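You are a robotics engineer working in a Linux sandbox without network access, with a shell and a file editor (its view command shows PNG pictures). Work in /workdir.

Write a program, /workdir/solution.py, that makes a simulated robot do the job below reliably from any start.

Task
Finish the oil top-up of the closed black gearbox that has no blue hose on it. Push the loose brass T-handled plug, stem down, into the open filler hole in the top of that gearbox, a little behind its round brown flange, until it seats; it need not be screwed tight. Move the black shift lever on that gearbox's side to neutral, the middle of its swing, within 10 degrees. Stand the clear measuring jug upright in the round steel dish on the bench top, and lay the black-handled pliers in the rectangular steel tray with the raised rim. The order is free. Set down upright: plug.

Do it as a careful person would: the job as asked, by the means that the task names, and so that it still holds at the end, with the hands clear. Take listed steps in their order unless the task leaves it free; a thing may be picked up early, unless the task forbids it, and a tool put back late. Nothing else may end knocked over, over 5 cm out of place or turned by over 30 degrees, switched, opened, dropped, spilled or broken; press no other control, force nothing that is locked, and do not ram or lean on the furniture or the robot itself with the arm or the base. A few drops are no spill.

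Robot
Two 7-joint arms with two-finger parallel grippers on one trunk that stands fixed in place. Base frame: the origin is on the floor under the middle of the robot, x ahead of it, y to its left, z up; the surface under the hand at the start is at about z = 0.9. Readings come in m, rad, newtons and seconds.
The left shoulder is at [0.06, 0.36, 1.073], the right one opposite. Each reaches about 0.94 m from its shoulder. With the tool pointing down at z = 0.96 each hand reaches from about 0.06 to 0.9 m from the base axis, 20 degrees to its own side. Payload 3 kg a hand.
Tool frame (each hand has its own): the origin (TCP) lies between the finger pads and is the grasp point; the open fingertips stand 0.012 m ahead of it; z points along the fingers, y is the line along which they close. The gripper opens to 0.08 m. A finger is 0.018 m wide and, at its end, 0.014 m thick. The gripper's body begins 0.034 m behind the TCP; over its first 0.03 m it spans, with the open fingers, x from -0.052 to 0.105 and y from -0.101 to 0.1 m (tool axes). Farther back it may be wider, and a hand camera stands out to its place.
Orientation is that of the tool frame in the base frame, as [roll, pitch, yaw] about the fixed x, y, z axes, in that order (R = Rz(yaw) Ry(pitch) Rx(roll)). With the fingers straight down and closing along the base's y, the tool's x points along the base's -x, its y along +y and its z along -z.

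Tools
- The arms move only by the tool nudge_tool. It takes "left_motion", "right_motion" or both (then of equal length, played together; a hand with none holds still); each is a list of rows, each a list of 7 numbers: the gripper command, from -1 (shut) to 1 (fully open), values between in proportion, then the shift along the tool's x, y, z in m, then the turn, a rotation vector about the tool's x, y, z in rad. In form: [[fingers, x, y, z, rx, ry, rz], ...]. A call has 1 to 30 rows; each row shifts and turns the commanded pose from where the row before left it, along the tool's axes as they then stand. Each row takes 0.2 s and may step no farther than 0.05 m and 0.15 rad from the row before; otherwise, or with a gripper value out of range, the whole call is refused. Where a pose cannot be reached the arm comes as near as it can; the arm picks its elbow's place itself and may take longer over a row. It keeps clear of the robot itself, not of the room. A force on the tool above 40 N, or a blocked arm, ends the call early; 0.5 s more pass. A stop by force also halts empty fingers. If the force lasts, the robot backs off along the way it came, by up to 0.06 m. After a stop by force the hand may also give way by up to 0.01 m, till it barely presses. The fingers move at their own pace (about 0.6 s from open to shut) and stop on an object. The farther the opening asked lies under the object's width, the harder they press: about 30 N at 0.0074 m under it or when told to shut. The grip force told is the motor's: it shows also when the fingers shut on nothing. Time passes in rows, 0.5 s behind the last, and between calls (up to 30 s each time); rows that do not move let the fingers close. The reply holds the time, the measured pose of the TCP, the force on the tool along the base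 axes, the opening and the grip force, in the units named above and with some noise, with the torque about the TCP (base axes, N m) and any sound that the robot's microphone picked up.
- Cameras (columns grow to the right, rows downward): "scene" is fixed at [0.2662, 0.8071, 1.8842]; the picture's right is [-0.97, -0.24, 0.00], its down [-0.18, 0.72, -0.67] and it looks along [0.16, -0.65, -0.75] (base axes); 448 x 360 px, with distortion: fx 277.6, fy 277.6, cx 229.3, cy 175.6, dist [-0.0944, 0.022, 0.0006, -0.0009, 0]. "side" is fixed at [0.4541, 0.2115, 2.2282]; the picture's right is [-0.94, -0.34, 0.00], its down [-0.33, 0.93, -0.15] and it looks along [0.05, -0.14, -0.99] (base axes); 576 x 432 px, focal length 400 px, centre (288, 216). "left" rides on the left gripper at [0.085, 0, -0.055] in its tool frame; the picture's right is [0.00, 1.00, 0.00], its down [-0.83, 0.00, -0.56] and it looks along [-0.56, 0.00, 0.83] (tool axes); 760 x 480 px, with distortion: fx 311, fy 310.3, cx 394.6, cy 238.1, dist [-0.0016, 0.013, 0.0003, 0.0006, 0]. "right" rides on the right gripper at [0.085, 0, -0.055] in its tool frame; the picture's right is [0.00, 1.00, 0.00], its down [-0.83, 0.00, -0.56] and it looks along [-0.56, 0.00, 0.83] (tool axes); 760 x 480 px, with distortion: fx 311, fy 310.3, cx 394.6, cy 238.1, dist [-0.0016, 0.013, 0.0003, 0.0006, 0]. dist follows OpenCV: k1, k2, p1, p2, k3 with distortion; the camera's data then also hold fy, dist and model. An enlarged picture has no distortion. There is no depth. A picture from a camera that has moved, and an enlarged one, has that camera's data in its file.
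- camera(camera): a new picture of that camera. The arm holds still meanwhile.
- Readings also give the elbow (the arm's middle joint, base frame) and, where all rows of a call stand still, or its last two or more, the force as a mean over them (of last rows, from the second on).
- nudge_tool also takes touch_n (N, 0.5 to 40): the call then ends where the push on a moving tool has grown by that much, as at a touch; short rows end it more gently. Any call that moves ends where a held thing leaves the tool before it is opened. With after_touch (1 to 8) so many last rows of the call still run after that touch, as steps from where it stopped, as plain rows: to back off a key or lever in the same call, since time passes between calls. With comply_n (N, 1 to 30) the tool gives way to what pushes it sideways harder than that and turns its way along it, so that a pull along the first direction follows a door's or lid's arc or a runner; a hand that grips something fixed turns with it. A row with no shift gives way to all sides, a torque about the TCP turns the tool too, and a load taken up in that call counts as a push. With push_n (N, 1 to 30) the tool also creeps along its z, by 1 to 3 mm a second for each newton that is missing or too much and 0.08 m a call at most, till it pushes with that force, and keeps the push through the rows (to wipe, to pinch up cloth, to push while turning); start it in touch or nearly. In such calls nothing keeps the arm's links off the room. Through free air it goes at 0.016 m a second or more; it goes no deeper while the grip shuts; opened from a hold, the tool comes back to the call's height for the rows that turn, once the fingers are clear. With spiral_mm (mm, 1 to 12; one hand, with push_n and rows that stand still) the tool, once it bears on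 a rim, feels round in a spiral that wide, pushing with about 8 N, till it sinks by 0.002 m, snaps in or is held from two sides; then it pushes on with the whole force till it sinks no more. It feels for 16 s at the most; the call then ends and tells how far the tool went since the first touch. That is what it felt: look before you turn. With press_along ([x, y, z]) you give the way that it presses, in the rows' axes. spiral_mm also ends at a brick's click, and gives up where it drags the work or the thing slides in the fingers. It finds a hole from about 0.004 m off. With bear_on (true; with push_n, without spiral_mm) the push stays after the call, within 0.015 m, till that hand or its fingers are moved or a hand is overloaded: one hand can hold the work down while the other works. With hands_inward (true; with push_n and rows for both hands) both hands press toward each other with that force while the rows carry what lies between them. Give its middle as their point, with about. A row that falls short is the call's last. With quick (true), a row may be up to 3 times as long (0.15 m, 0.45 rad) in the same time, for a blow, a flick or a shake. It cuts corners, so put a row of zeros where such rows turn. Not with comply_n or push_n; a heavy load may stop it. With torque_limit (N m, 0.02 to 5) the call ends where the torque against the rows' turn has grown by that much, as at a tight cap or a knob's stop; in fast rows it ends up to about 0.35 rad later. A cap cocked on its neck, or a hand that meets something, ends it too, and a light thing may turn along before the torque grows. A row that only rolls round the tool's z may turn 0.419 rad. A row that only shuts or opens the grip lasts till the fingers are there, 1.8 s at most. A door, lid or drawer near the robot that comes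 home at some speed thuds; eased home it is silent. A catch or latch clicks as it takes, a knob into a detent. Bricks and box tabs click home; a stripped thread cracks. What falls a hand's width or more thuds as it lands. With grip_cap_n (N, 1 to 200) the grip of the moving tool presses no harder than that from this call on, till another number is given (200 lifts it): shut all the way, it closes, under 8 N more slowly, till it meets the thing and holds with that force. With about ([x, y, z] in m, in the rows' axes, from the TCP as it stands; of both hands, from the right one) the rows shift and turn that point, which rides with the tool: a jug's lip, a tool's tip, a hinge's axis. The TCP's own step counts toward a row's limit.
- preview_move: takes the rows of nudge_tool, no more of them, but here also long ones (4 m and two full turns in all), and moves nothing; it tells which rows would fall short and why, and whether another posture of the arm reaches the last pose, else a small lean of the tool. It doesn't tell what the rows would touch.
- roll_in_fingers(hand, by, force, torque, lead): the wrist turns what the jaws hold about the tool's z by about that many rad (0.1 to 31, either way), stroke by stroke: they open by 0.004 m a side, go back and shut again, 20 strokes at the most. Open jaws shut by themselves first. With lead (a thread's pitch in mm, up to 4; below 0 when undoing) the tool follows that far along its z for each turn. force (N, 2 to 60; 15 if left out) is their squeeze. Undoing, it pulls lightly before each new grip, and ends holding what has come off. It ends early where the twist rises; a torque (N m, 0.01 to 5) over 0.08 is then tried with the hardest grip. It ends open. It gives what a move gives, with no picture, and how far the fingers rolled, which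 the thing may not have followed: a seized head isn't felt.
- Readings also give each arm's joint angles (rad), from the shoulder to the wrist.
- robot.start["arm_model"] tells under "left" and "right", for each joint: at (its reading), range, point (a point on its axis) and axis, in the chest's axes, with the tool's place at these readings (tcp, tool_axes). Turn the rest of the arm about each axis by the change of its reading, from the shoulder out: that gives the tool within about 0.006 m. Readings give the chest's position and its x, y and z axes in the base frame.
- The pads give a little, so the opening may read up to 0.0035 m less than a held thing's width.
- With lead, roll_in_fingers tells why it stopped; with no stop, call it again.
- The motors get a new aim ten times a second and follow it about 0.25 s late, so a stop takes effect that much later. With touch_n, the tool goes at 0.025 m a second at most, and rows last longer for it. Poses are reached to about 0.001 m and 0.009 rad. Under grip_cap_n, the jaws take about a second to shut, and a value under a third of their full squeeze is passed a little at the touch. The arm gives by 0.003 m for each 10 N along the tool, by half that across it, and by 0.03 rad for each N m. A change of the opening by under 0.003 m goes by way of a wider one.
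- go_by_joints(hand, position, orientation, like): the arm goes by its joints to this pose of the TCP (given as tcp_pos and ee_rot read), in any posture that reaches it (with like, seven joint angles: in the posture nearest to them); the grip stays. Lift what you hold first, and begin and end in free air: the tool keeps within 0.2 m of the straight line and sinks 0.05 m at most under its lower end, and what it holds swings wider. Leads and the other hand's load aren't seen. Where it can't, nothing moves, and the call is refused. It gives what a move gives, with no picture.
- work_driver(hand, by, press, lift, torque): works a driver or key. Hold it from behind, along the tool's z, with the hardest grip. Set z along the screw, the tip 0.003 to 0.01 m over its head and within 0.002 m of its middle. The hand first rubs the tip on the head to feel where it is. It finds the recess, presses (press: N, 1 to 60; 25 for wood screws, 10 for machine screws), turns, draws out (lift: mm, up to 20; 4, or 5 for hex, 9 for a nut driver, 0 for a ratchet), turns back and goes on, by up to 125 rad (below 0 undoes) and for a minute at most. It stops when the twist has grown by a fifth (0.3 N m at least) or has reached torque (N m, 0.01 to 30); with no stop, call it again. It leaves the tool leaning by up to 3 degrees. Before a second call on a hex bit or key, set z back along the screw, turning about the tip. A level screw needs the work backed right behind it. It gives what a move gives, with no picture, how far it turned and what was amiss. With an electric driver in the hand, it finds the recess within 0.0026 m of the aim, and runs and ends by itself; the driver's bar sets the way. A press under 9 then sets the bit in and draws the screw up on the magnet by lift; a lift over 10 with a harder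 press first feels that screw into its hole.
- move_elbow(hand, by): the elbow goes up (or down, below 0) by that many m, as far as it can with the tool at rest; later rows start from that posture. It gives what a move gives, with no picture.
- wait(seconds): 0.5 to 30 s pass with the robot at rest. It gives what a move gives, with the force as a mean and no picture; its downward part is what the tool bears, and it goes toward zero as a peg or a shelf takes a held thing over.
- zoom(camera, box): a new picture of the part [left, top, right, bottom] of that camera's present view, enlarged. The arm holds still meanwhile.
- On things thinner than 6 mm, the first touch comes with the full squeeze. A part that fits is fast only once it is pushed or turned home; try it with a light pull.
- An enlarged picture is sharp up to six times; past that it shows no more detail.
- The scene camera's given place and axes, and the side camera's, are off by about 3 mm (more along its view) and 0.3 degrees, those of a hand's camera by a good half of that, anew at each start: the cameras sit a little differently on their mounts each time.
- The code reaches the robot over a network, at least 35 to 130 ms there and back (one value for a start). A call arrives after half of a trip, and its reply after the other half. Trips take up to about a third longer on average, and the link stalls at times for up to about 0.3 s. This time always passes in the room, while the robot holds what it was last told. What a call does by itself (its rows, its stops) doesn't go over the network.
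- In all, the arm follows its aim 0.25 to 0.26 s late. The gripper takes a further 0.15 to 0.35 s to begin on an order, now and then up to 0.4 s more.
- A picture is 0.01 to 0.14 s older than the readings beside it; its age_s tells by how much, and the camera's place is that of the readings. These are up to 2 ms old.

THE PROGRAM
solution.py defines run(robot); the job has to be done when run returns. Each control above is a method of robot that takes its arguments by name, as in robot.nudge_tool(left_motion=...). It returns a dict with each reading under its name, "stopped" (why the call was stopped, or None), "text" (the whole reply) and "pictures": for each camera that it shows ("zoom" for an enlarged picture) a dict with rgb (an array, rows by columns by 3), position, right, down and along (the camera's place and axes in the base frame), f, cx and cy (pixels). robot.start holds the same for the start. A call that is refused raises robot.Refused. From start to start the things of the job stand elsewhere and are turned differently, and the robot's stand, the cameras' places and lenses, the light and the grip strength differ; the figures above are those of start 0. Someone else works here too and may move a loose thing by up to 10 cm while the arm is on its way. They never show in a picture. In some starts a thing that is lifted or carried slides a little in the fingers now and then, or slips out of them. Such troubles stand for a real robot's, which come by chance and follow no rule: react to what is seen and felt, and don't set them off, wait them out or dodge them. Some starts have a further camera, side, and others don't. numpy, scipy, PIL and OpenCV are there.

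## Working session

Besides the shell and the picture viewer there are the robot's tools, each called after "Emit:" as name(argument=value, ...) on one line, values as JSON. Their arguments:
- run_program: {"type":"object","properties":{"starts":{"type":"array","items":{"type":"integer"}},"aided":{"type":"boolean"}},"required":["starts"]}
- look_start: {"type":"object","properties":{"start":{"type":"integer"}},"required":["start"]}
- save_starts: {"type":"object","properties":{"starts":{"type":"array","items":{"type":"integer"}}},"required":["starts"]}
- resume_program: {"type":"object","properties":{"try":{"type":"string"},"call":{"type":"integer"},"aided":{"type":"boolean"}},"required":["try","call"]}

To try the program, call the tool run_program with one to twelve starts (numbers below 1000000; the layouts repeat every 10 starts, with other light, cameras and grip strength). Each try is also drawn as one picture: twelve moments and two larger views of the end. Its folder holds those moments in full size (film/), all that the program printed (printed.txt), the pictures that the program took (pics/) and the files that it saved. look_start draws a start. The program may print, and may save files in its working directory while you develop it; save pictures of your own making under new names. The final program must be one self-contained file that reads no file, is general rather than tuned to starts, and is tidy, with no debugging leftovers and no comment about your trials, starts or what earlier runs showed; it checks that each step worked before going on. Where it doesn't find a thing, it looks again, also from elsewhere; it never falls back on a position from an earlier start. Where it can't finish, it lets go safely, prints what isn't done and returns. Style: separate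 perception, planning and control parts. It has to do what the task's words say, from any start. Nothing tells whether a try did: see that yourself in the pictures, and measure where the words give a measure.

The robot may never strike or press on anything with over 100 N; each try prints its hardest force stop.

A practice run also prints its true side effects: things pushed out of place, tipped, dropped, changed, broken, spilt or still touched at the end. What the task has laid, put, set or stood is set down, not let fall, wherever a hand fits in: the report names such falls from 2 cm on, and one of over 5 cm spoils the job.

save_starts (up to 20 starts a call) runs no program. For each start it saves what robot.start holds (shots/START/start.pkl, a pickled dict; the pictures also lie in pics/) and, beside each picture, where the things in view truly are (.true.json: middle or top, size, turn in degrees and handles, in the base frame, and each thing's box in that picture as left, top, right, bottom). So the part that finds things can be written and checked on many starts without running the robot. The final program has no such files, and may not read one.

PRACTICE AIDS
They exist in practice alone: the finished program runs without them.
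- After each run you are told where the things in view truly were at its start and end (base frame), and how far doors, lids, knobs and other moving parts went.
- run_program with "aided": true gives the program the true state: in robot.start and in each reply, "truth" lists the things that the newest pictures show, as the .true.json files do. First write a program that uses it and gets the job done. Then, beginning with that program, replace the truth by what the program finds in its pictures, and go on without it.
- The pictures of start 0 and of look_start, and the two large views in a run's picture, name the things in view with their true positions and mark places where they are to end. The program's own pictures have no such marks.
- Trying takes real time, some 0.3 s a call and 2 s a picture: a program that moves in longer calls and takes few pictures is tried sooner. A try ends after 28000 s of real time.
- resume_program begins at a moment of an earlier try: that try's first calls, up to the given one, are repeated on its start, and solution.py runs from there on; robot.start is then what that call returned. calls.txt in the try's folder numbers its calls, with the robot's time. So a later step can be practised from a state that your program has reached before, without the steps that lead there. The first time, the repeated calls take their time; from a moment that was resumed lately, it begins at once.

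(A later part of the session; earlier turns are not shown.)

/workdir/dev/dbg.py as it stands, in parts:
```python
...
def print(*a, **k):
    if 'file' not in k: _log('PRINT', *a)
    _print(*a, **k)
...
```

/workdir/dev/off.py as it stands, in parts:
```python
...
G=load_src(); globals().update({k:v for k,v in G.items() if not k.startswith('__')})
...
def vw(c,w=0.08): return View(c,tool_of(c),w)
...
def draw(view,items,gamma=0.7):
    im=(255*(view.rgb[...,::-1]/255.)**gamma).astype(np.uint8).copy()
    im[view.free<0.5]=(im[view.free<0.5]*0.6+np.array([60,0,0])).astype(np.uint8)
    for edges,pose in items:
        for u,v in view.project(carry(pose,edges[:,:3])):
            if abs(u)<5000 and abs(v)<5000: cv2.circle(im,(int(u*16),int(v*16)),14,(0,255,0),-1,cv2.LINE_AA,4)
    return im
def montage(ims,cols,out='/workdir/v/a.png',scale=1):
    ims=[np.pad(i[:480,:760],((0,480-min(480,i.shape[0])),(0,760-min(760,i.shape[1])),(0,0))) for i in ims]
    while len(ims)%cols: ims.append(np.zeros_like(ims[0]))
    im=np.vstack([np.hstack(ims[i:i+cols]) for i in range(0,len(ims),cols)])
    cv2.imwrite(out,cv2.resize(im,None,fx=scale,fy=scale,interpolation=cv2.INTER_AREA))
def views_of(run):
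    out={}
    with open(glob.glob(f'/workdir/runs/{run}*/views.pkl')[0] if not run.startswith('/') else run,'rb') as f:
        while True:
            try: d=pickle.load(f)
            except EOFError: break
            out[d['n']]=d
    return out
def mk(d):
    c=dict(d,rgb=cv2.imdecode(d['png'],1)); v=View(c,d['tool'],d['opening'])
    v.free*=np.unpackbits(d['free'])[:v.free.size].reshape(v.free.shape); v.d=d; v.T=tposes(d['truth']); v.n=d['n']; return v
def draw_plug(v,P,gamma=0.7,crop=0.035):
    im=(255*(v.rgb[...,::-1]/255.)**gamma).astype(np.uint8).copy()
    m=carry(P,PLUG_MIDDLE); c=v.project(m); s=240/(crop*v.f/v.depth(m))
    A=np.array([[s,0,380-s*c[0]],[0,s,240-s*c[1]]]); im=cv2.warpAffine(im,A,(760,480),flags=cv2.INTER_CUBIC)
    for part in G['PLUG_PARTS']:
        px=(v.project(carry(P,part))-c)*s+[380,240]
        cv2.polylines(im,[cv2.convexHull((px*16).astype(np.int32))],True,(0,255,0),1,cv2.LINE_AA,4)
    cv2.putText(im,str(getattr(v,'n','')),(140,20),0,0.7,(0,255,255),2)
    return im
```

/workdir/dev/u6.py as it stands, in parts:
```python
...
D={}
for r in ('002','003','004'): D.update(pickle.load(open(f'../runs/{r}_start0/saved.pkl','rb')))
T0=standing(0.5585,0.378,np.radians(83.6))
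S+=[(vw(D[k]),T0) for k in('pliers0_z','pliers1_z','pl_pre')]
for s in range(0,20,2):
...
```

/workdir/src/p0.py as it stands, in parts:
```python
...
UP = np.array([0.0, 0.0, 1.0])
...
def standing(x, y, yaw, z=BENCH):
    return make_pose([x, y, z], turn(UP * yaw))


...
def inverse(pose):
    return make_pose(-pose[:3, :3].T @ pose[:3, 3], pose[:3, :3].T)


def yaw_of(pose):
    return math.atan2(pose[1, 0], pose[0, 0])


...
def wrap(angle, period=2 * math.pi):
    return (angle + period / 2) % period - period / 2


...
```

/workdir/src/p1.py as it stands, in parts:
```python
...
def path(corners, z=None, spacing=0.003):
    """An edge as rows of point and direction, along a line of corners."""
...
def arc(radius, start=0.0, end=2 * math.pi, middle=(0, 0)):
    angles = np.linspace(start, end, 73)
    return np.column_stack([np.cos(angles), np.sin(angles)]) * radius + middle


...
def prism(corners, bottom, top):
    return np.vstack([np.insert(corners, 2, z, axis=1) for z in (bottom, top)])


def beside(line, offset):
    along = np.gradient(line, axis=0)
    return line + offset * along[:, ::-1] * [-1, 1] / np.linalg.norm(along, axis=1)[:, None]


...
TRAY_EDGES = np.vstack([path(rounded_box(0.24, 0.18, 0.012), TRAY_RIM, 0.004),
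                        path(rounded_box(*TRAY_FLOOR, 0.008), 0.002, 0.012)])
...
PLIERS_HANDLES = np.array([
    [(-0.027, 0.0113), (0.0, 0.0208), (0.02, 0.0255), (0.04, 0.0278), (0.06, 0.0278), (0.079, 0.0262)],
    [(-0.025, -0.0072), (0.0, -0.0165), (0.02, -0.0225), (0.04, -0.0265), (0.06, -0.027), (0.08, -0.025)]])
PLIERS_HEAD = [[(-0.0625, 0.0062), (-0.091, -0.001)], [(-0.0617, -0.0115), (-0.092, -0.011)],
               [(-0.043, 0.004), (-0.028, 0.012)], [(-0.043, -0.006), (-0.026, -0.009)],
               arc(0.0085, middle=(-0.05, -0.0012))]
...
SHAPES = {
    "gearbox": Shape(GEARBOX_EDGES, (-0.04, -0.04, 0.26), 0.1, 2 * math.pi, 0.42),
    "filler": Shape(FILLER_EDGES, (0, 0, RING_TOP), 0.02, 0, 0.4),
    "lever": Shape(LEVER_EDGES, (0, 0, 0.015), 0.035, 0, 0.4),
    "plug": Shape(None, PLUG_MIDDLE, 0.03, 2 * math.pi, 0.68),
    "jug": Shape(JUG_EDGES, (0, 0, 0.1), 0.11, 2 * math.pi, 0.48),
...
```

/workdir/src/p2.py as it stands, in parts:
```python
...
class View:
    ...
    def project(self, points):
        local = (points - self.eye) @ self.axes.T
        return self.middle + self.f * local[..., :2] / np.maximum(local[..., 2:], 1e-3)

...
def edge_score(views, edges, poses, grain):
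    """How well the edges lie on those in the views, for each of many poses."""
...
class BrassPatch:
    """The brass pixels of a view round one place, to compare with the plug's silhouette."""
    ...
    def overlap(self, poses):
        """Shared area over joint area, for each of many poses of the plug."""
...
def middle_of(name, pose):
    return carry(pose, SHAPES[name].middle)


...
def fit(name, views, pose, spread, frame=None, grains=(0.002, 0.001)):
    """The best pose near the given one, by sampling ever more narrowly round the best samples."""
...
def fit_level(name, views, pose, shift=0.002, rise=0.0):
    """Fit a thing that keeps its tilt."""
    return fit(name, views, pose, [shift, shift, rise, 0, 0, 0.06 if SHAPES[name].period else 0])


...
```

```bash
cd /workdir && grep -h "CAL\|held\|PRINT" runs/014_start{14,23}/log.txt | cut -c1-200; echo; grep -n "plans pliers" runs/014_start15/log.txt | head -2; awk '/plans pliers/{f=1} f' runs/014_start15/log.txt | head -32 | cut -c1-170; grep "CAL\|held" runs/014_start15/log.txt | cut -c1-200
```

```text
[ 54  66.7] held same jug (0.3512,-0.1748,0.9546) y-3 t0 err[-2.3 -0.5 -0.4] -0 [ -0.  -48.  132.4] -> [  1.6 -46.8 132.4] true tilt 1
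[ 57  73.2] held lost jug (0.5473,-0.3013,0.9714) y135 t0 err[ 0.5 -0.6  6.4] -3 [  1.6 -46.8 132.4] -> [  1.6 -46.8 132.4] true tilt 3
[ 76 100.8] held SLID pliers (0.5096,0.3809,0.9462) y83 t1 err[ 1.1  1.9 -3.8] -1 [-15.5 -15.   12.4] -> [-14.5 -14.6  15.7] true tilt 0
[ 79 105.9] held same pliers (0.3396,0.2825,0.9510) y-176 t0 err[-0.4 -0.4 -2. ] -1 [-14.5 -14.6  15.7] -> [-16.3 -15.2  15.7] true tilt 1
[101 132.6] held same plug (0.5663,0.0469,1.2196) y92 t0 err[ 0.3 -0.1  0.6] -1 [-0.6  0.1 30.6] -> [-2.6  0.2 30.6] true tilt 0
[104 136.6] CAL touch [-0.2  0.5 -4.5]
[112 142.8] held same plug (0.5665,0.0481,1.2183) y92 t0 err[ 0.5 -0.9  0.3] -1 [-2.6  0.2 30.6] -> [-2.4  0.3 30.6] true tilt 0
[119 156.4]    mv l 4 {'push_n': 10, 'spiral_mm': 4} [0.5665 0.0482 1.2198] w 0.0076 j7 -0.651 STOP stopped in row 4 (left hand): it sank and bears again, or is held from two sides; the commanded pose
[119 156.4] CAL touch [-2.   0.1 -0.2]
[125 163.5] CAL centre left [-2.   0.1 -0.2] play 0.0
[ 36  47.0] held SLID jug (0.3616,-0.3393,0.9573) y70 t1 err[-1.7 -4.   2.3] 3 [ -1.6 -49.2 132.5] -> [  3.  -46.7 129.9] true tilt 0
[ 39  51.6] held lost jug (0.6187,-0.4619,0.9702) y135 t0 err[ 3.  -3.1  4.2] 3 [  3.  -46.7 129.9] -> [  3.  -46.7 129.9] true tilt 1
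[ 68  86.9] held same pliers (0.5628,0.2996,0.9498) y123 t0 err[ 0.  -0.1 -0.2] 1 [-14.4  20.5  14.4] -> [-17.1  18.6  14.4] true tilt 0
[ 71  90.1] held same pliers (0.4197,0.2037,0.9528) y97 t0 err[-0.2  0.7 -0.2] 1 [-17.1  18.6  14.4] -> [-16.4  19.2  14.4] true tilt 0
[ 95 124.0] held same plug (0.6149,-0.1053,1.2187) y91 t0 err[-0.1  0.7  0.7] 1 [-0.2 -1.1 29.8] -> [-1.9  0.3 29.8] true tilt 0
[100 130.0] CAL touch [-0.2  0.2 -4.5]
[108 136.7] held same plug (0.6145,-0.1060,1.2195) y90 t0 err[-0.5 -0.   0.5] 0 [-1.9  0.3 29.8] -> [-1.9  0.6 29.8] true tilt 0
[115 149.6]    mv r 4 {'push_n': 10, 'spiral_mm': 4} [ 0.6167 -0.1058  1.2189] w 0.0071 j7 -1.133 STOP stopped in row 4 (right hand): it sank and bears again, or is held from two sides; the commanded 
[115 149.6] CAL touch [-2.5  0.1 -0.1]
[121 156.5] CAL centre right [-2.5  0.1 -0.1] play 0.0

111:[ 55  65.7] plans pliers 4 [('l', 1.49, -83), ('l', 1.96, -113), ('l', 2.2, 66), ('l', 2.35, 96)] 0.0s
149:[ 77  95.1] plans pliers 4 [('l', 1.49, -83), ('l', 1.96, -113), ('l', 2.21, 66), ('l', 2.36, 96)] 0.0s
[ 55  65.7] plans pliers 4 [('l', 1.49, -83), ('l', 1.96, -113), ('l', 2.2, 66), ('l', 2.35, 96)] 0.0s
[ 56  71.0]    mv r 19  [ 0.3127 -0.271   1.3693] w 0.0495 j7 0.204  
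[ 58  74.5]    mv l 13  [0.4187 0.4373 1.3695] w 0.0262 j7 -1.367  
[ 59  77.1]    mv l 10  [0.5385 0.4348 1.0231] w 0.0262 j7 -1.484  
[ 60  77.1] sight 1 [0.6, 0.44, 0.33, 0.32, 0.32] pliers (0.5562,0.4249,0.9000) y83 t0 err[-1.3 -3.1  0. ] -1 0.4s
[ 60  77.1]   fit [60] 0.62 pliers (0.5563,0.4253,0.9000) y83 t0 err[-1.2 -2.7  0. ] -1
[ 60  77.1]   fit [60] 0.60 pliers (0.5562,0.4249,0.9000) y83 t0 err[-1.3 -3.1  0. ] -1
[ 60  77.1]   fit [60] 0.55 pliers (0.5559,0.4231,0.8966) y84 t5 err[-1.6 -4.9 -3.4] 0
[ 61  79.0]    mv l 4  [0.5344 0.4345 0.948 ] w 0.0262 j7 -1.604  
[ 62  80.5]    mv l 1  [0.5336 0.4376 0.9487] w 0.0262 j7 -1.616  
[ 63  80.5]   fit [63] 0.38 pliers (0.5563,0.4271,0.9000) y86 t0 err[-1.2 -0.9  0. ] 3
[ 63  80.5]   fit [60, 63] 0.50 pliers (0.5561,0.4264,0.9000) y82 t0 err[-1.4 -1.6  0. ] -1
[ 64  82.6]    mv l 8 {'touch_n': 3} [0.5338 0.4389 0.9301] w 0.0262 j7 -1.674 STOP touch 
[ 65  82.6]   fit [65] 0.38 pliers (0.5517,0.4259,0.9000) y80 t0 err[-5.8 -2.1  0. ] -3
[ 65  82.6] PRINT pliers: the hand met something above the pliers
[ 66  84.1]    mv l 1 {'grip_cap_n': 200} [0.5338 0.4388 0.9302] w 0.0301 j7 -1.674  
[ 67  86.6]    mv l 10 {'touch_n': 8} [0.5342 0.4385 0.9734] w 0.0301 j7 -1.566  
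[ 68  89.4]    mv l 11  [0.4115 0.4381 1.3686] w 0.0301 j7 -1.386  
[ 69  92.6]    mv l 13  [0.3088 0.268  1.3688] w 0.0301 j7 0.269  
[ 70  94.0]    mv l 1 {'grip_cap_n': 200} [0.309  0.2679 1.3688] w 0.0797 j7 0.267  
[ 71  95.1]    mv r 1 {'grip_cap_n': 200} [ 0.3125 -0.2708  1.3696] w 0.0795 j7 0.202  
[ 73  95.1] sight 2 [0.48, 0.44, 0.42, 0.41, 0.39] pliers (0.5589,0.4226,0.9000) y81 t0 err[ 1.4 -5.4  0. ] -2 1.3s
[ 74  95.1] sight 1 [0.63, 0.1, 0.1, 0.1, 0.1] pliers (0.5605,0.4259,0.9000) y83 t0 err[ 3.  -2.1  0. ] -1 0.2s
[ 74  95.1]   fit [74] 0.63 pliers (0.5605,0.4260,0.9000) y83 t0 err[ 3. -2.  0.] -1
[ 74  95.1]   fit [74] 0.63 pliers (0.5605,0.4260,0.9000) y83 t0 err[ 3. -2.  0.] -1
[ 74  95.1]   fit [74] 0.57 pliers (0.5579,0.4248,0.8964) y83 t7 err[ 0.4 -3.2 -3.6] -0
[ 75  95.1] sight 1 [0.42, 0.13, 0.13, 0.13, 0.13] pliers (0.3949,-0.4396,0.9000) y-94 t0 err[-162.6 -867.6    0. ] -178 0.2s
[ 75  95.1]   fit [75] 0.41 pliers (0.3949,-0.4421,0.9000) y-94 t0 err[-162.6 -870.1   -0. ] -177
[ 75  95.1]   fit [75] 0.42 pliers (0.3949,-0.4399,0.9000) y-94 t0 err[-162.6 -867.9    0. ] -178
[ 75  95.1]   fit [75] 0.42 pliers (0.3937,-0.4363,0.9028) y-94 t5 err[-163.8 -864.3    2.8] -178
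[ 76  95.1] sight 1 [0.36, 0.29, 0.18, 0.18, 0.18] pliers (0.5192,0.5533,0.9000) y86 t0 err[-38.3 125.3   0. ] 2 0.2s
[ 76  95.1]   fit [76] 0.30 pliers (0.5116,0.5414,0.9000) y85 t0 err[-45.9 113.4   0. ] 2
[ 45  53.1] held same jug (0.4436,-0.1373,0.9565) y97 t0 err[ 1.6 -1.9  0.5] -1 [  0.4 -48.3 129.7] -> [  0.  -48.5 129.7] true tilt 0
[ 48  57.1] held lost jug (0.6634,-0.1971,0.9693) y135 t0 err[1.9 0.  0.3] -1 [  0.  -48.5 129.7] -> [  0.  -48.5 129.7] true tilt 0
[163 197.5] held lost pliers (0.5546,0.4285,0.9492) y82 t0 err[1.6 0.8 0.2] 2 [-14.9  20.4  13.7] -> [-14.9  20.4  13.7] true tilt 0
[166 200.7] held lost pliers (0.4113,0.5126,0.9515) y96 t0 err[1.1 1.1 0.5] 2 [-14.9  20.4  13.7] -> [-14.9  20.4  13.7] true tilt 0
[190 232.7] held SLID plug (0.6118,0.0943,1.2185) y90 t2 err[-2.2 -2.7 -0.5] -1 [ 0.   0.9 30. ] -> [-0.9 -1.9 30.3] true tilt 0
[193 237.0] CAL touch [ 0.  -1.3 -3.8]
[199 246.6] CAL centre left [-1.6  0.  -4. ] play 3.3
```

```bash
cd /workdir && awk '/plans plug/{f=1} f' runs/014_start14/log.txt | cut -c1-150 | head -60; awk '/^\[190/{f=1} f' runs/014_start15/log.txt | cut -c1-150 | head -20
```

```text
[ 84 112.8] plans plug 6 [('l', 3.27, -89), ('l', 3.9, -89), ('r', 4.47, 90), ('r', 5.5, 90)] 0.1s
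[ 86 114.7]    mv l 3  [0.3258 0.2994 1.121 ] w 0.0357 j7 0.602  
[ 87 117.5]    mv l 11  [0.3905 0.1494 1.1194] w 0.0357 j7 -0.391  
[ 88 118.6]    mv l 2  [0.3879 0.15   1.0399] w 0.0357 j7 -0.351  
[ 89 118.6] sight 1 [0.9, 0.64] plug (0.3903,0.1518,0.9000) y90 t0 err[0.3 1.8 0. ] 0 0.1s
[ 89 118.6]   fit [89] 0.90 plug (0.3903,0.1518,0.9000) y91 t0 err[ 0.3  1.8 -0. ] 1
[ 89 118.6]   fit [89] 0.90 plug (0.3904,0.1518,0.9000) y91 t0 err[0.4 1.8 0. ] 1
[ 89 118.6]   fit [89] 0.90 plug (0.3904,0.1530,0.9023) y89 t1 err[0.4 3.  2.3] -1
[ 90 120.3]    mv l 4  [0.3905 0.1514 0.9655] w 0.0357 j7 -0.311  
[ 91 120.3]   fit [91] 0.88 plug (0.3906,0.1511,0.9000) y90 t0 err[0.6 1.1 0. ] -0
[ 91 120.3]   fit [89, 91] 0.89 plug (0.3905,0.1515,0.9000) y90 t0 err[0.5 1.5 0. ] -0
[ 92 122.7]    mv l 8 {'touch_n': 3} [0.3903 0.1522 0.9305] w 0.0357 j7 -0.293  
[ 93 122.7]   fit [93] 0.78 plug (0.3903,0.1508,0.9000) y90 t0 err[0.3 0.8 0. ] 0
[ 94 124.0]    mv l 1 {'grip_cap_n': 200} [0.3903 0.1521 0.9306] w 0.0076 j7 -0.293  
[ 95 125.5]    mv l 5  [0.3895 0.153  0.9898] w 0.0076 j7 -0.335  
[ 96 128.9]    mv l 14  [0.3877 0.1506 1.2799] w 0.0076 j7 -0.442  
[ 97 131.4]    mv l 10  [0.5619 0.0468 1.2809] w 0.0076 j7 -0.672  
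[ 98 131.4]   fit [98] 1.05 filler (0.5667,0.0474,0.9000) y2 t0 err[-0.3  0.9  0. ] 2
[ 99 132.6]    mv l 2  [0.5658 0.0496 1.2502] w 0.0076 j7 -0.667  
[100 132.6]   fit [98, 100] 0.95 filler (0.5667,0.0475,0.9000) y2 t0 err[-0.3  1.   0. ] 2
[101 132.6]   fit [101] 0.79 plug (0.5663,0.0469,1.2196) y92 t0 err[ 0.3 -0.1  0.6] -1
[101 132.6]   fit [101] 0.80 plug (0.5663,0.0468,1.2194) y92 t1 err[ 0.3 -0.2  0.4] -1
[101 132.6] held same plug (0.5663,0.0469,1.2196) y92 t0 err[ 0.3 -0.1  0.6] -1 [-0.6  0.1 30.6] -> [-2.6  0.2 30.6] true tilt 0
[102 134.3]    mv l 4  [0.5662 0.0515 1.2319] w 0.0076 j7 -0.66  
[103 135.1]    mv l 1  [0.5664 0.05   1.2289] w 0.0076 j7 -0.658  
[104 136.6]    mv l 9 {'touch_n': 4} [0.5668 0.05   1.2241] w 0.0076 j7 -0.656 STOP touch 
[104 136.6] CAL touch [-0.2  0.5 -4.5]
[105 138.5]    mv l 7 {'touch_n': 3} [0.5703 0.0493 1.2252] w 0.0076 j7 -0.658  
[106 139.4]    mv l 2  [0.5659 0.0501 1.2249] w 0.0076 j7 -0.656  
[107 140.6]    mv l 3  [0.5658 0.0489 1.2442] w 0.0076 j7 -0.663  
[108 141.6]    mv l 2  [0.5657 0.0503 1.2797] w 0.0076 j7 -0.67  
[109 141.6]   fit [109] 1.07 filler (0.5668,0.0477,0.9000) y2 t0 err[-0.2  1.2  0. ] 2
[110 142.8]    mv l 2  [0.5661 0.0503 1.2489] w 0.0076 j7 -0.658  
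[111 142.8]   fit [109, 111] 0.98 filler (0.5668,0.0477,0.9000) y2 t0 err[-0.2  1.2  0. ] 2
[112 142.8]   fit [112] 0.79 plug (0.5665,0.0481,1.2183) y92 t0 err[ 0.5 -0.9  0.3] -1
[112 142.8]   fit [112] 0.79 plug (0.5666,0.0478,1.2180) y93 t1 err[ 0.6 -1.2  0. ] -0
[112 142.8] held same plug (0.5665,0.0481,1.2183) y92 t0 err[ 0.5 -0.9  0.3] -1 [-2.6  0.2 30.6] -> [-2.4  0.3 30.6] true tilt 0
[113 144.5]    mv l 4  [0.5657 0.0493 1.2325] w 0.0076 j7 -0.648  
[114 145.3]    mv l 1  [0.5661 0.0503 1.2281] w 0.0076 j7 -0.656  
[115 146.2]    mv l 1  [0.566  0.0502 1.2278] w 0.0076 j7 -0.656  
[116 147.0]    mv l 1  [0.5664 0.0506 1.2296] w 0.0076 j7 -0.649  
[117 147.7]    mv l 1  [0.5669 0.0496 1.2286] w 0.0076 j7 -0.656  
[118 149.2]    mv l 9 {'touch_n': 4} [0.5671 0.0499 1.2241] w 0.0076 j7 -0.654 STOP touch 
[119 156.4]    mv l 4 {'push_n': 10, 'spiral_mm': 4} [0.5665 0.0482 1.2198] w 0.0076 j7 -0.651 STOP stopped in row 4 (left hand): it sank and bears ag
[119 156.4] CAL touch [-2.   0.1 -0.2]
[120 157.7]    mv l 7 {'touch_n': 3} [0.5665 0.0482 1.2198] w 0.0076 j7 -0.649 STOP touch 
[121 159.0]    mv l 7 {'touch_n': 3} [0.5665 0.0482 1.2198] w 0.0076 j7 -0.649 STOP touch 
[122 159.8]    mv l 1  [0.5665 0.0482 1.2198] w 0.0076 j7 -0.649  
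[123 161.5]    mv l 9 {'touch_n': 2.5} [0.5665 0.0482 1.2198] w 0.0076 j7 -0.649 STOP touch 
[124 162.8]    mv l 9 {'touch_n': 2.5} [0.5665 0.0482 1.2198] w 0.0076 j7 -0.649 STOP touch 
[125 163.5]    mv l 1  [0.5665 0.0482 1.2198] w 0.0076 j7 -0.649  
[125 163.5] CAL centre left [-2.   0.1 -0.2] play 0.0
[126 164.8]    mv l 4 {'push_n': 15} [0.5665 0.0482 1.2197] w 0.0076 j7 -0.649  
[127 166.4]    mv l 1 {'grip_cap_n': 200} [0.5665 0.0483 1.2197] w 0.0367 j7 -0.649  
[128 167.6]    mv l 3  [0.5648 0.0474 1.2488] w 0.0367 j7 -0.66  
[129 168.7]    mv l 2  [0.5659 0.0469 1.3231] w 0.0367 j7 -0.689  
[130 168.7] sight 1 [0.93, 0.62] plug (0.5667,0.0471,1.1890) y93 t0 err[-0.3  1.1  0. ] 1 0.1s
[130 168.7]   fit [130] 0.93 plug (0.5667,0.0472,1.1891) y93 t0 err[-0.3  1.2  0.1] 1
[130 168.7]   fit [130] 0.93 plug (0.5667,0.0472,1.1890) y92 t0 err[-0.3  1.2  0. ] 0
[130 168.7]   fit [130] 0.93 plug (0.5665,0.0470,1.1883) y91 t1 err[-0.5  1.  -0.7] -1
[190 232.7]   fit [190] 0.80 plug (0.6115,0.0947,1.2188) y91 t0 err[-2.5 -2.3 -0.2] 0
[190 232.7]   fit [190] 0.86 plug (0.6118,0.0943,1.2185) y90 t2 err[-2.2 -2.7 -0.5] -1
[190 232.7] held SLID plug (0.6118,0.0943,1.2185) y90 t2 err[-2.2 -2.7 -0.5] -1 [ 0.   0.9 30. ] -> [-0.9 -1.9 30.3] true tilt 0
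[191 234.5]    mv l 4  [0.6166 0.0967 1.2319] w 0.0074 j7 -1.131  
[192 235.3]    mv l 1  [0.6173 0.0957 1.2281] w 0.0074 j7 -1.124  
[193 237.0]    mv l 9 {'touch_n': 4} [0.6159 0.0958 1.2231] w 0.0074 j7 -1.122 STOP touch 
[193 237.0] CAL touch [ 0.  -1.3 -3.8]
[194 238.9]    mv l 7 {'touch_n': 3} [0.6185 0.0949 1.223 ] w 0.0074 j7 -1.124 STOP touch 
[195 240.6]    mv l 12 {'touch_n': 3} [0.6168 0.0951 1.2224] w 0.0074 j7 -1.122 STOP touch 
[196 241.4]    mv l 1  [0.6168 0.0952 1.223 ] w 0.0074 j7 -1.122  
[197 242.9]    mv l 9 {'touch_n': 2.5} [0.617  0.0958 1.2235] w 0.0074 j7 -1.124 STOP touch 
[198 245.7]    mv l 10 {'touch_n': 2.5} [0.6175 0.0926 1.223 ] w 0.0074 j7 -1.119 STOP touch 
[199 246.6]    mv l 1  [0.6174 0.0937 1.2235] w 0.0074 j7 -1.121  
[199 246.6] CAL centre left [-1.6  0.  -4. ] play 3.3
[200 248.0]    mv l 4 {'push_n': 15} [0.6167 0.0941 1.2188] w 0.0075 j7 -1.119  
[201 249.6]    mv l 1 {'grip_cap_n': 200} [0.6167 0.0941 1.2188] w 0.0366 j7 -1.117  
[202 250.7]    mv l 3  [0.6164 0.094  1.2445] w 0.0366 j7 -1.121  
[203 251.7]    mv l 2  [0.6171 0.0941 1.3202] w 0.0366 j7 -1.124  
[204 251.7] sight 1 [0.92, 0.6] plug (0.6143,0.0943,1.1890) y92 t0 err[-2.7 -1.7 -0. ] -0 0.1s
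[204 251.7]   fit [204] 0.92 plug (0.6144,0.0940,1.1886) y92 t1 err[-2.6 -2.  -0.4] 0
```

```bash
cd /workdir/dev && cat > u7.py <<'E'
from off import *
ims=[]
for run,ns in (('014_start14',(91,101)),('014_start15',(190,)),('014_start23',(95,)),('012_start13',(141,)),('014_start14',(130,))):
  V=views_of(run)
  for n in ns:
    v=mk(V[n]); P=v.d['tool']@v.d['held'] if v.d['opening']<0.01 else v.d['world']['plug']; im=draw_plug(v,P,0.8,0.03)
    v2=mk(V[n]); v2.rgb=np.dstack([(v.brass*255).astype(np.uint8)]*3); im2=draw_plug(v2,P,1.0,0.03)
    ims.append(np.hstack([im[:,190:570],im2[:,190:570]]))
montage(ims,3,scale=0.75)
E
python u7.py
```

```text
(no output)
```

View /workdir/v/a.png

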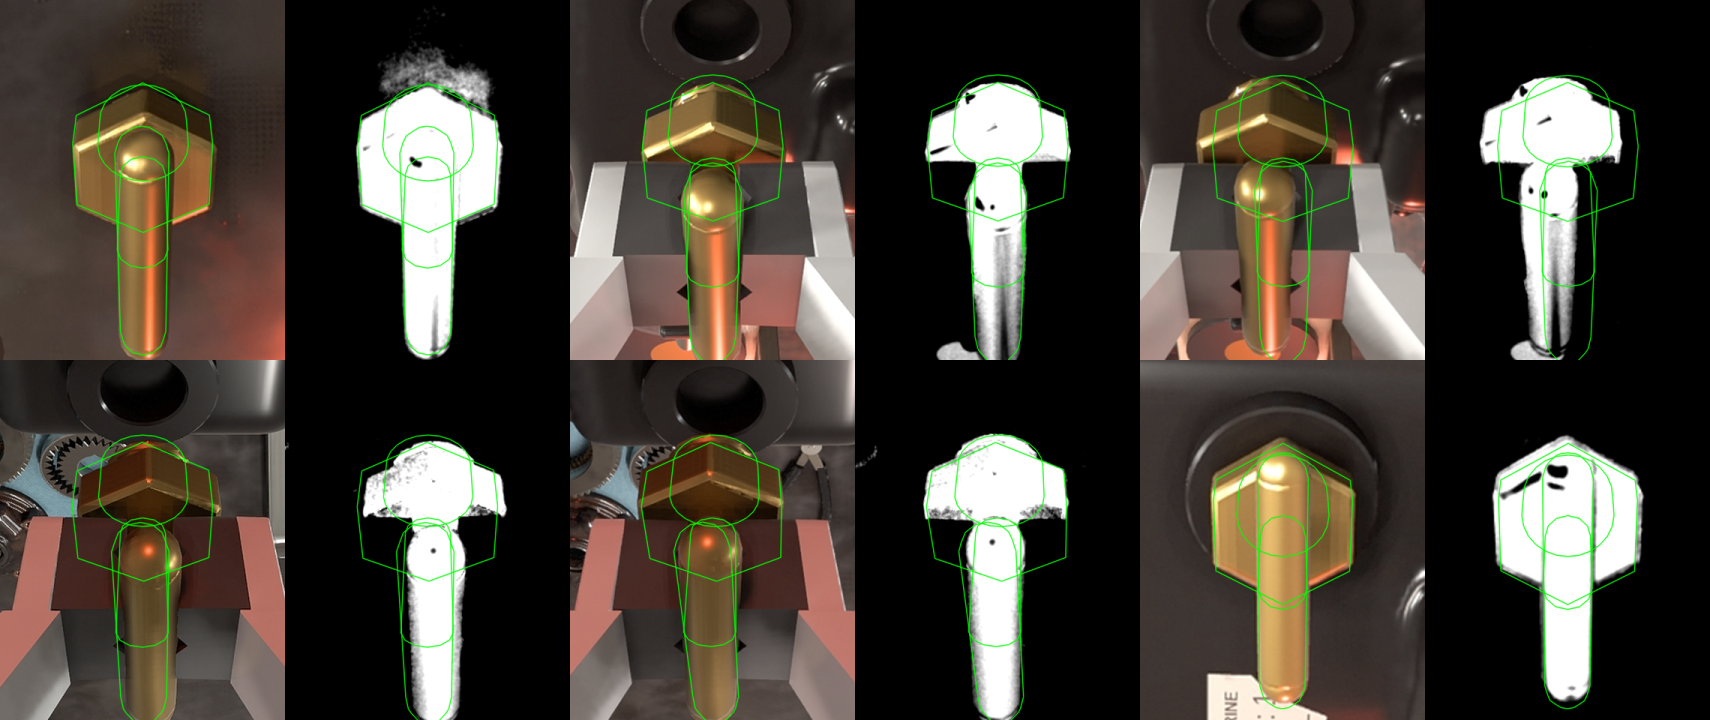

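```bash
cd /workdir/dev && cat > u10.py <<'E'
from off import *
S=[]
for run,ns in (('014_start14',(89,91,93,101,112,130)),('014_start15',(None,)),('014_start23',(None,)),('012_start13',(10,127,130,132,151,153))):
  V=views_of(run)
  if ns==(None,):
    L=[l for l in open(f'../runs/{run}/log.txt') if ' fit [' in l and ' plug ' in l]
    ns=sorted({int(l.split('fit [')[1].split(']')[0].split(',')[-1]) for l in L})
  for n in ns:
    v=mk(V[n]); air=v.d['opening']<0.01
    P=v.d['tool']@v.d['held'] if air else v.T['plug']
    if not air and P[2,3]>1: P[2,3]=1.189
    S.append((run[-2:],v,P,air))
def setm(p):
    rs,c,R,z0,z1,hc,bh,be,br,t0,t1,kr=p
    G['PLUG_PARTS'][:]=[np.vstack([prism(arc(rs)[:-1:3],c,z0),prism(arc(rs-c)[:-1:3],0,0)]),
      np.vstack([prism(arc(R)[:-1:12],z0+hc,z1-hc),prism(arc(R-hc)[:-1:12],z0,z1)]),prism(arc(0.0038)[:-1:6],z1,bh),
      np.vstack([np.roll(prism(arc(br*math.cos(a))[:-1:6],-end,end),1,axis=1) for a in (0,.5,1,1.5) for end in [be-br*(1-math.sin(a))]])+UP*bh]
    global last
    if last!=(t0,t1,kr):
      last=(t0,t1,kr)
      for _,v,_,_ in S:
        if not hasattr(v,'yr'):
            r,g,b=np.moveaxis(cv2.GaussianBlur(v.rgb.astype(np.float32),(0,0),0.7),2,0); v.yr=(g-b)/(g+b+20),np.maximum((r-g)/(r+g+20),.05)
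        v.__dict__['brass']=np.clip((v.yr[0]-kr*v.yr[1]-t0)/t1,0,1).astype(np.float32); v.patch=None
last=None
def refit():
    return [fit('plug',[v],P,[0,.001,0,0,0,0],v.d['tool']) if air else fit_level('plug',[v],P,0.001) for _,v,P,air in S]
def report():
    for r,v,P,air in S:
        f=fit('plug',[v],P,[.001,.001,0,0,0,0],v.d['tool']) if air else fit_level('plug',[v],P,0.001)
        print(r,v.n,'air' if air else '   ','%.2f'%f.score,np.round(1e3*v.d['tool'][:3,:3].T@(f.pose-P)[:3,3],1)[:2],end=' | ')
    print()
p=np.array([.008,.0005,.0132,.0075,.0155,0.0002,.0333,.022,.0037,.06,.12,.4]); st=np.array([.0002,.0003,.0002,.0003,.0003,.0002,.0002,.0003,.0001,.01,.02,.1])
setm(p); report()
for it in range(2):
    F=refit()
    def sc(p):
        setm(p); t=0
        for (_,v,P,air),f in zip(S,F):
            if v.patch is None: v.patch=BrassPatch(v,middle_of('plug',P))
            t+=v.patch.overlap(f.pose[None])[0]*(3 if air else 1)
        return t/sum(3 if s[3] else 1 for s in S)
    b=sc(p)
    for rep in range(2):
        for i in range(len(p)):
            for sg in(1,-1):
                while True:
                    q=p.copy(); q[i]+=sg*st[i]
                    if q[i]<0 or q[10]<0.05: break
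                    c=sc(q)
                    if c>b+3e-4: p,b=q,c
                    else: break
    print(b,p*1000); setm(p)
report()
E
python u10.py
```

```text
14 89     0.90 [1.7 0. ] | 14 91     0.88 [1.2 0.5] | 14 93     0.77 [0.6 0.3] | 14 101 air 0.79 [-1.8  0.1] | 14 112 air 0.79 [0.6 0.1] | 14 130     0.93 [ 1.2 -0.2] | 15 15     0.92 [-0.5 -1.9] | 15 16     0.92 [-0.2 -1.8] | 15 178     0.90 [-1.8 -2.1] | 15 180     0.93 [-1.2 -2.2] | 15 182     0.83 [-0.9 -2.3] | 15 190 air 0.80 [-0.2 -3.1] | 15 204     0.92 [-1.6 -2.8] | 23 13     0.90 [ 3. -1.] | 23 14     0.90 [ 3.1 -1. ] | 23 82     0.89 [1.9 0.5] | 23 85     0.78 [0.8 0.7] | 23 87     0.69 [0.4 0.4] | 23 95 air 0.94 [-1.5  1.3] | 23 108 air 0.93 [0.2 0.2] | 23 126     0.93 [1.8 1.1] | 13 10     0.92 [-0.9  0.4] | 13 127     0.90 [-0.3  0. ] | 13 130     0.81 [-0.2  0.2] | 13 132     0.68 [0.6 0.1] | 13 151     0.87 [-0.7  0.7] | 13 153     0.88 [0.  0.7] | 
0.87309057 [  7.8   0.5  13.2   7.5  15.5   0.2  33.3  21.7   3.7  70.   60.  400. ]
0.8814443 [  7.8   0.5  13.2   7.5  15.5   0.2  33.3  21.7   3.7  90.   60.  300. ]
14 89     0.91 [1.7 0. ] | 14 91     0.88 [1.  0.6] | 14 93     0.80 [0.5 0.3] | 14 101 air 0.84 [-1.6  0.1] | 14 112 air 0.83 [0.7 0. ] | 14 130     0.94 [ 1.1 -0.4] | 15 15     0.95 [-0.2 -1.9] | 15 16     0.95 [-0.2 -1.8] | 15 178     0.93 [-1.8 -2.1] | 15 180     0.95 [-1.3 -2.1] | 15 182     0.89 [-0.9 -2.1] | 15 190 air 0.84 [-0.1 -3.1] | 15 204     0.94 [-1.7 -2.7] | 23 13     0.93 [ 3.  -1.1] | 23 14     0.92 [ 3.1 -1.1] | 23 82     0.91 [1.9 0.5] | 23 85     0.81 [0.8 0.7] | 23 87     0.71 [0.8 0.4] | 23 95 air 0.96 [-1.3  1.3] | 23 108 air 0.96 [0.3 0.1] | 23 126     0.94 [1.8 1.1] | 13 10     0.93 [-0.9  0.3] | 13 127     0.92 [-0.3  0. ] | 13 130     0.83 [0.1 0.2] | 13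 132     0.71 [0.8 0.4] | 13 151     0.90 [-0.5  0.7] | 13 153     0.90 [-0.1  0.6] | 
```

```bash
cd /workdir/dev && awk '/^\[16[0-9]/' ../runs/014_start15/log.txt | cut -c1-140 | tail -12; cat > u11.py <<'E'
from off import *
V=views_of('014_start15'); ims=[]
for n in (60,63,65,163,166,48):
    v=mk(V[n]); k='jug' if n==48 else 'pliers'; ims.append(draw(v,[(SHAPES[k].edges[::2],v.T[k])]+([(TRAY_EDGES[::2],v.T['tray'])] if n==166 else []),0.7))
montage(ims,2)
E
python u11.py
```

```text
[164 198.6]    mv l 1  [0.5325 0.4414 0.965 ] w 0.009 j7 -1.607  
[165 200.7]    mv l 8  [0.3871 0.5203 0.965 ] w 0.009 j7 -1.384  
[166 200.7]   fit [166] 0.46 pliers (0.4092,0.5165,0.9514) y96 t0 err[-0.9  5.   0.4] 2
[166 200.7]   fit [166] 0.51 pliers (0.4097,0.5157,0.9502) y96 t1 err[-0.4  4.2 -0.8] 2
[166 200.7] held lost pliers (0.4113,0.5126,0.9515) y96 t0 err[1.1 1.1 0.5] 2 [-14.9  20.4  13.7] -> [-14.9  20.4  13.7] true tilt 0
[166 200.7] sight 1 [0.62, 0.52, 0.45, 0.35, 0.27] tray (0.4071,0.5059,0.9000) y95 t0 err[-0.9  0.9  0. ] -1 0.4s
[166 200.7]   fit [166] 0.61 tray (0.4074,0.5021,0.9000) y95 t0 err[-0.6 -2.9  0. ] -1
[166 200.7]   fit [166] 0.62 tray (0.4071,0.5056,0.9000) y95 t0 err[-0.9  0.6  0. ] -1
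[166 200.7] PRINT pliers: the tray is no longer there
[167 203.5]    mv l 8  [0.5329 0.4412 0.9654] w 0.009 j7 -1.613  
[168 204.3]    mv l 1  [0.5331 0.4411 0.9629] w 0.009 j7 -1.616  
[169 207.3]    mv l 13 {'touch_n': 3} [0.5349 0.4411 0.9134] w 0.009 j7 -1.723 STOP touch 
```

View /workdir/v/a.png

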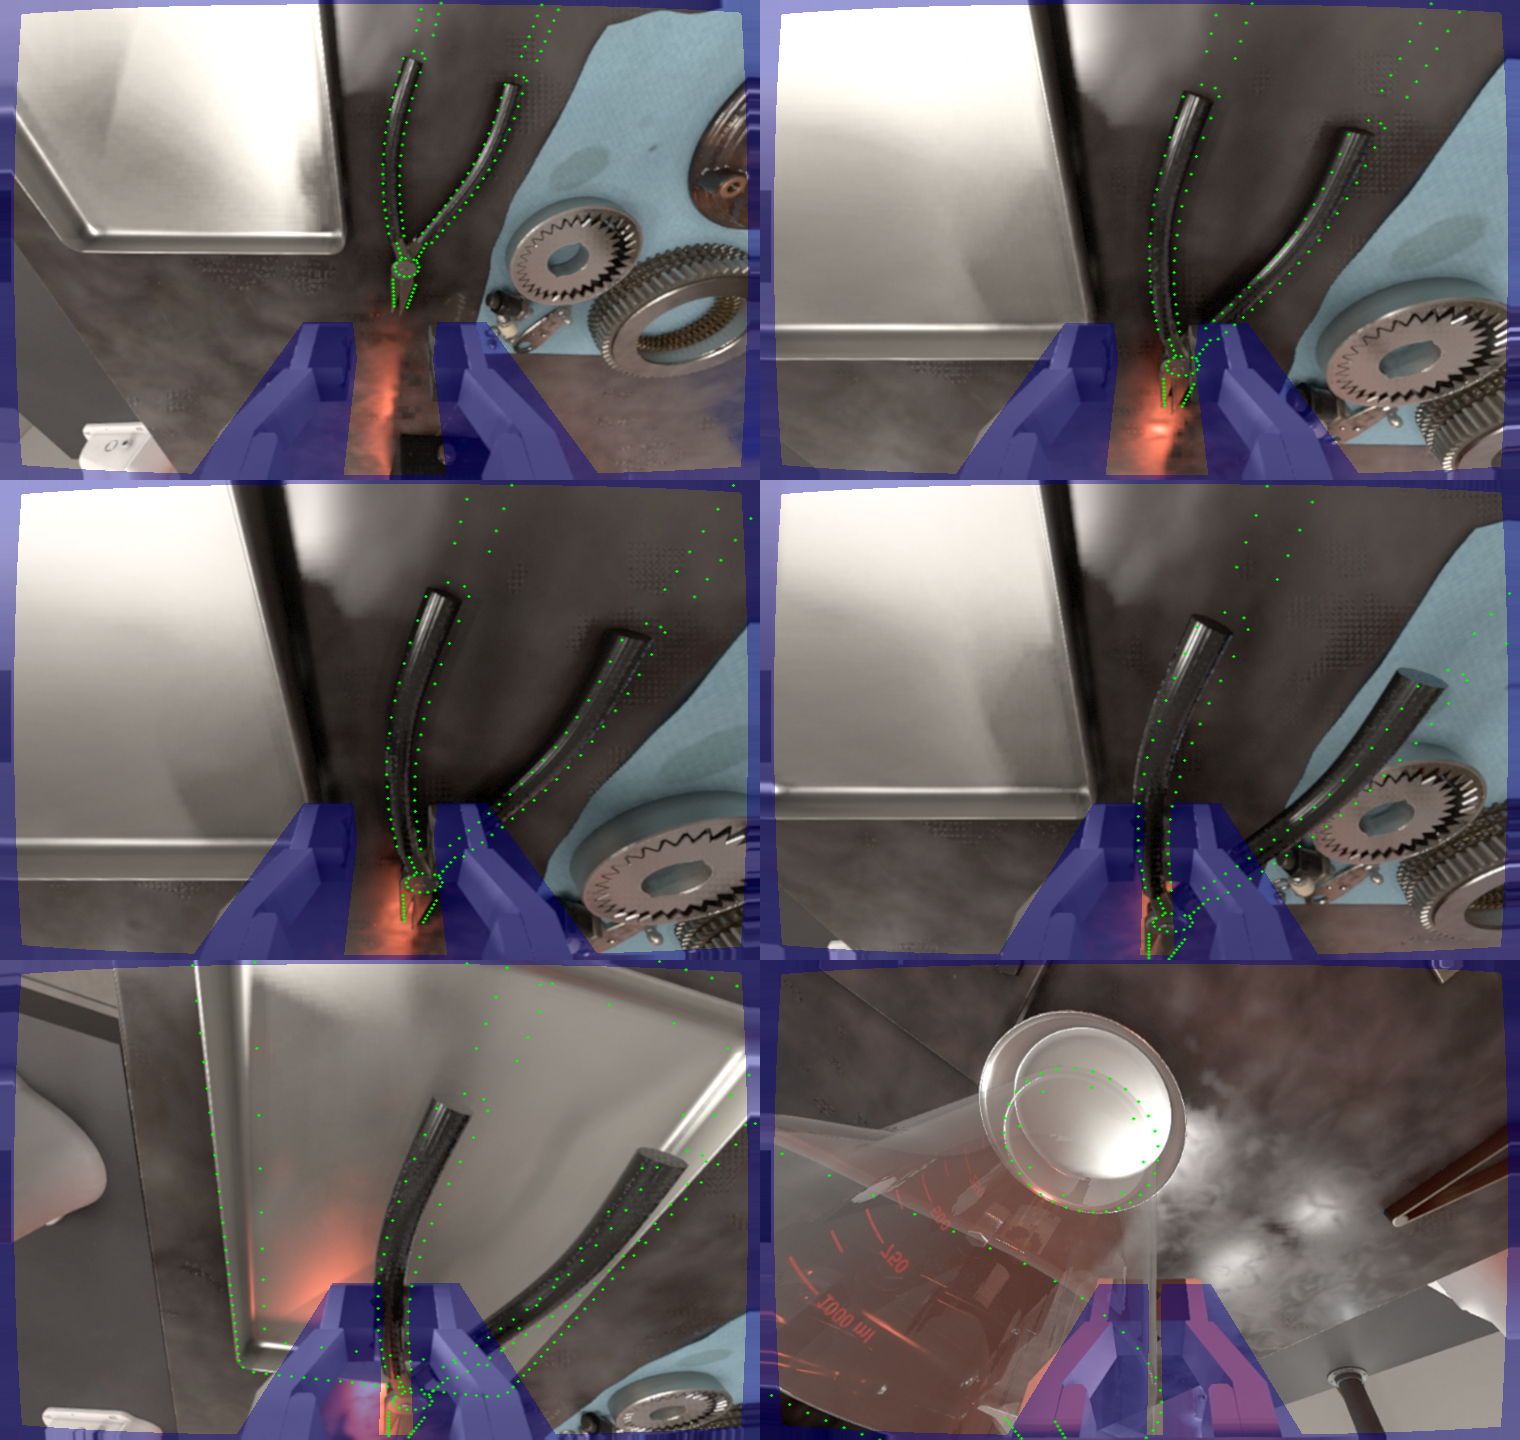

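```bash
cd /workdir/dev && cat >> off.py <<'E'
def fit_views(run,name):
    L=[l for l in open(glob.glob(f'/workdir/runs/{run}*/log.txt')[0]) if ' fit [' in l and f' {name} ' in l]
    return sorted({int(l.split('fit [')[1].split(']')[0].split(',')[-1]) for l in L})
E
cat > u12.py <<'E'
from off import *
S=[];N=[]
for run in ('014_start14','014_start15','014_start23'):
    V=views_of(run); ns=fit_views(run,'pliers')
    if '15' in run: ns=[n for n in ns if n<78 or n>160]
    for n in ns:
        v=mk(V[n]); P=v.T['pliers']; px=v.project(middle_of('pliers',P))
        if 100<px[0]<660 and 0<px[1]<480: S.append((run[-2:]+':'+str(n),v,P))
        else: N.append(v)
D={}
for r in ('002','003','004'): D.update(pickle.load(open(f'../runs/{r}_start0/saved.pkl','rb')))
T0=standing(0.5585,0.378,np.radians(83.6))
S+=[(k,vw(D[k],.04),T0) for k in('pliers0_z','pliers1_z','pl_pre')]
pickle.dump(None,open('/tmp/x','wb'))
def parts(p):
    H=PLIERS_HANDLES.copy(); H[:,:,1]+=p[:12].reshape(2,6); H[:,-1,0]+=p[12:14]; hw,hz,jz,dz,dr,dx,dy=p[14:21]
    L=np.array(PLIERS_HEAD[:4]); L[:,:,1]+=p[21:29].reshape(4,2)
    return H,L,[np.vstack([path(beside(h,s),hz) for h in H for s in(-hw,hw)]),np.vstack([path(l,jz,.002) for l in L]),path(arc(dr,middle=(dx,dy)),dz,.002),np.vstack([path(h[-1]+[(0,-.004),(0,.004)],p[29],.002) for h in H])]
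p=np.r_[np.zeros(14),.0049,.007,.007,.007,.0085,-.05,-.0012,np.zeros(8),0.007]; st=np.r_[np.full(12,.0004),.001,.001,.0003,.001,.001,.001,.0004,.0005,.0005,np.full(8,.0005),.002]
for it in range(3):
    G['SHAPES']['pliers']=SHAPES['pliers']._replace(edges=np.vstack(parts(p)[2]))
    F=[fit_level('pliers',[v],P) for _,v,P in S]
    if it==0: print([(k,round(f.score,2)) for (k,_,_),f in zip(S,F)])
    def sc(p):
        E=np.vstack(parts(p)[2]); return np.mean([edge_score([v],E,f.pose[None],0.001)[0] for (_,v,_),f in zip(S,F)])
    b=sc(p)
    for rep in range(2):
        for i in range(len(p)):
            for sg in(1,-1):
                while True:
                    q=p.copy(); q[i]+=sg*st[i]; c=sc(q)
                    if c>b+3e-4: p,b=q,c
                    else: break
    print(b)
H,L,E=parts(p); print(H.tolist().__repr__()[:0],np.round(H,4).tolist(),np.round(L,4).tolist(),p[14:21],p[29])
G['SHAPES']['pliers']=SHAPES['pliers']._replace(edges=np.vstack(E))
for k,v,P in S:
    f=fit_level('pliers',[v],P); print(k,'%.2f'%f.score,np.round(1e3*(inverse(P)@f.pose)[:2,3],1),'%.0f'%np.degrees(wrap(yaw_of(f.pose)-yaw_of(P))),np.round([edge_score([v],e,f.pose[None],0.001)[0] for e in E],2))
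E
python u12.py
```

```text
[('14:11', 0.72), ('14:69', 0.69), ('14:71', 0.58), ('14:73', 0.58), ('14:76', 0.57), ('14:79', 0.64), ('14:84', 0.9), ('15:11', 0.74), ('15:14', 0.74), ('15:60', 0.74), ('15:63', 0.56), ('15:65', 0.59), ('15:74', 0.75), ('15:76', 0.74), ('15:163', 0.71), ('15:166', 0.63), ('23:9', 0.63), ('23:50', 0.69), ('23:53', 0.75), ('23:57', 0.76), ('23:60', 0.65), ('23:63', 0.65), ('23:65', 0.52), ('23:68', 0.68), ('23:71', 0.68), ('23:76', 0.8), ('pliers0_z', 0.79), ('pliers1_z', 0.71), ('pl_pre', 0.67)]
0.7291308897249276
0.7625100767455071
0.77408039345226
 [[[-0.027, 0.0101], [0.0, 0.02], [0.02, 0.0251], [0.04, 0.0278], [0.06, 0.0278], [0.078, 0.0258]], [[-0.025, -0.0072], [0.0, -0.0161], [0.02, -0.0225], [0.04, -0.0265], [0.06, -0.027], [0.079, -0.0246]]] [[[-0.0625, 0.0062], [-0.091, -0.001]], [[-0.0617, -0.0125], [-0.092, -0.012]], [[-0.043, 0.006], [-0.028, 0.012]], [[-0.043, -0.006], [-0.026, -0.009]]] [ 0.0046  0.007   0.004   0.008   0.0089 -0.05   -0.0007] 0.007
14:11 0.91 [ 0.9 -0.8] -1 [ 0.88  1.14  0.96 -0.19]
14:69 0.66 [ 1.7 -1.2] -1 [0.63 0.62 0.91 0.14]
14:71 0.73 [-0.2 -1. ] -1 [ 0.86  0.59  0.98 -0.46]
14:73 0.68 [-2.3  0.4] -1 [ 0.73  0.62  0.89 -0.53]
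14:76 0.55 [ 2.7 -0.9] 1 [0.61 0.22 0.06 0.64]
14:79 0.61 [ 1.2 -0.6] -1 [0.8  0.14 0.08 0.99]
14:84 0.99 [ 0.6 -0.6] -1 [1.16 0.52 0.89 1.16]
15:11 0.88 [-1.9 -2.5] -1 [0.86 1.02 0.95 0.27]
15:14 0.87 [-1.7 -2.6] -1 [0.86 1.   0.92 0.34]
15:60 0.75 [-2.1  0.6] -1 [0.64 1.07 0.91 0.34]
15:63 0.57 [-0.8  1.3] -1 [0.72 0.34 0.45 0.62]
15:65 0.70 [1.3 2.3] 0 [0.77 0.9  0.3  0.41]
15:74 0.88 [-2.1 -3. ] -1 [0.87 1.   0.95 0.19]
15:76 0.87 [-2. -3.] -1 [0.87 0.99 0.92 0.27]
15:163 0.70 [-0.6  2.7] 0 [0.74 0.89 0.14 0.5 ]
15:166 0.74 [-1.1  2.6] -0 [0.88 0.64 0.37 0.55]
23:9 0.81 [0.1 0.2] -1 [0.75 1.08 0.83 0.2 ]
23:50 0.73 [0.8 1.4] -1 [0.64 1.04 0.83 0.28]
23:53 0.80 [3.  0.6] -1 [0.76 0.68 1.   0.  ]
23:57 0.81 [1.8 0.5] -2 [0.74 0.8  1.05 0.  ]
23:60 0.77 [2.  0.3] -1 [0.78 0.75 1.01 0.5 ]
23:63 0.76 [2.2 1. ] -0 [0.76 0.52 1.05 0.56]
23:65 0.66 [1.8 0.9] 0 [0.73 0.49 0.75 0.29]
23:68 0.80 [1.9 1.2] 0 [0.84 0.67 0.63 1.14]
23:71 0.77 [1.8 1.1] 0 [0.97 0.26 0.42 0.8 ]
23:76 0.94 [0.2 1. ] -0 [1.01 1.   0.68 0.61]
pliers0_z 0.93 [ 0.1 -1.4] -1 [ 0.86  1.28  0.99 -0.01]
pliers1_z 0.76 [ 0.2 -0.2] 0 [0.79 0.78 0.73 0.04]
pl_pre 0.65 [2.  1.9] -0 [0.66 0.72 0.26 0.  ]
```

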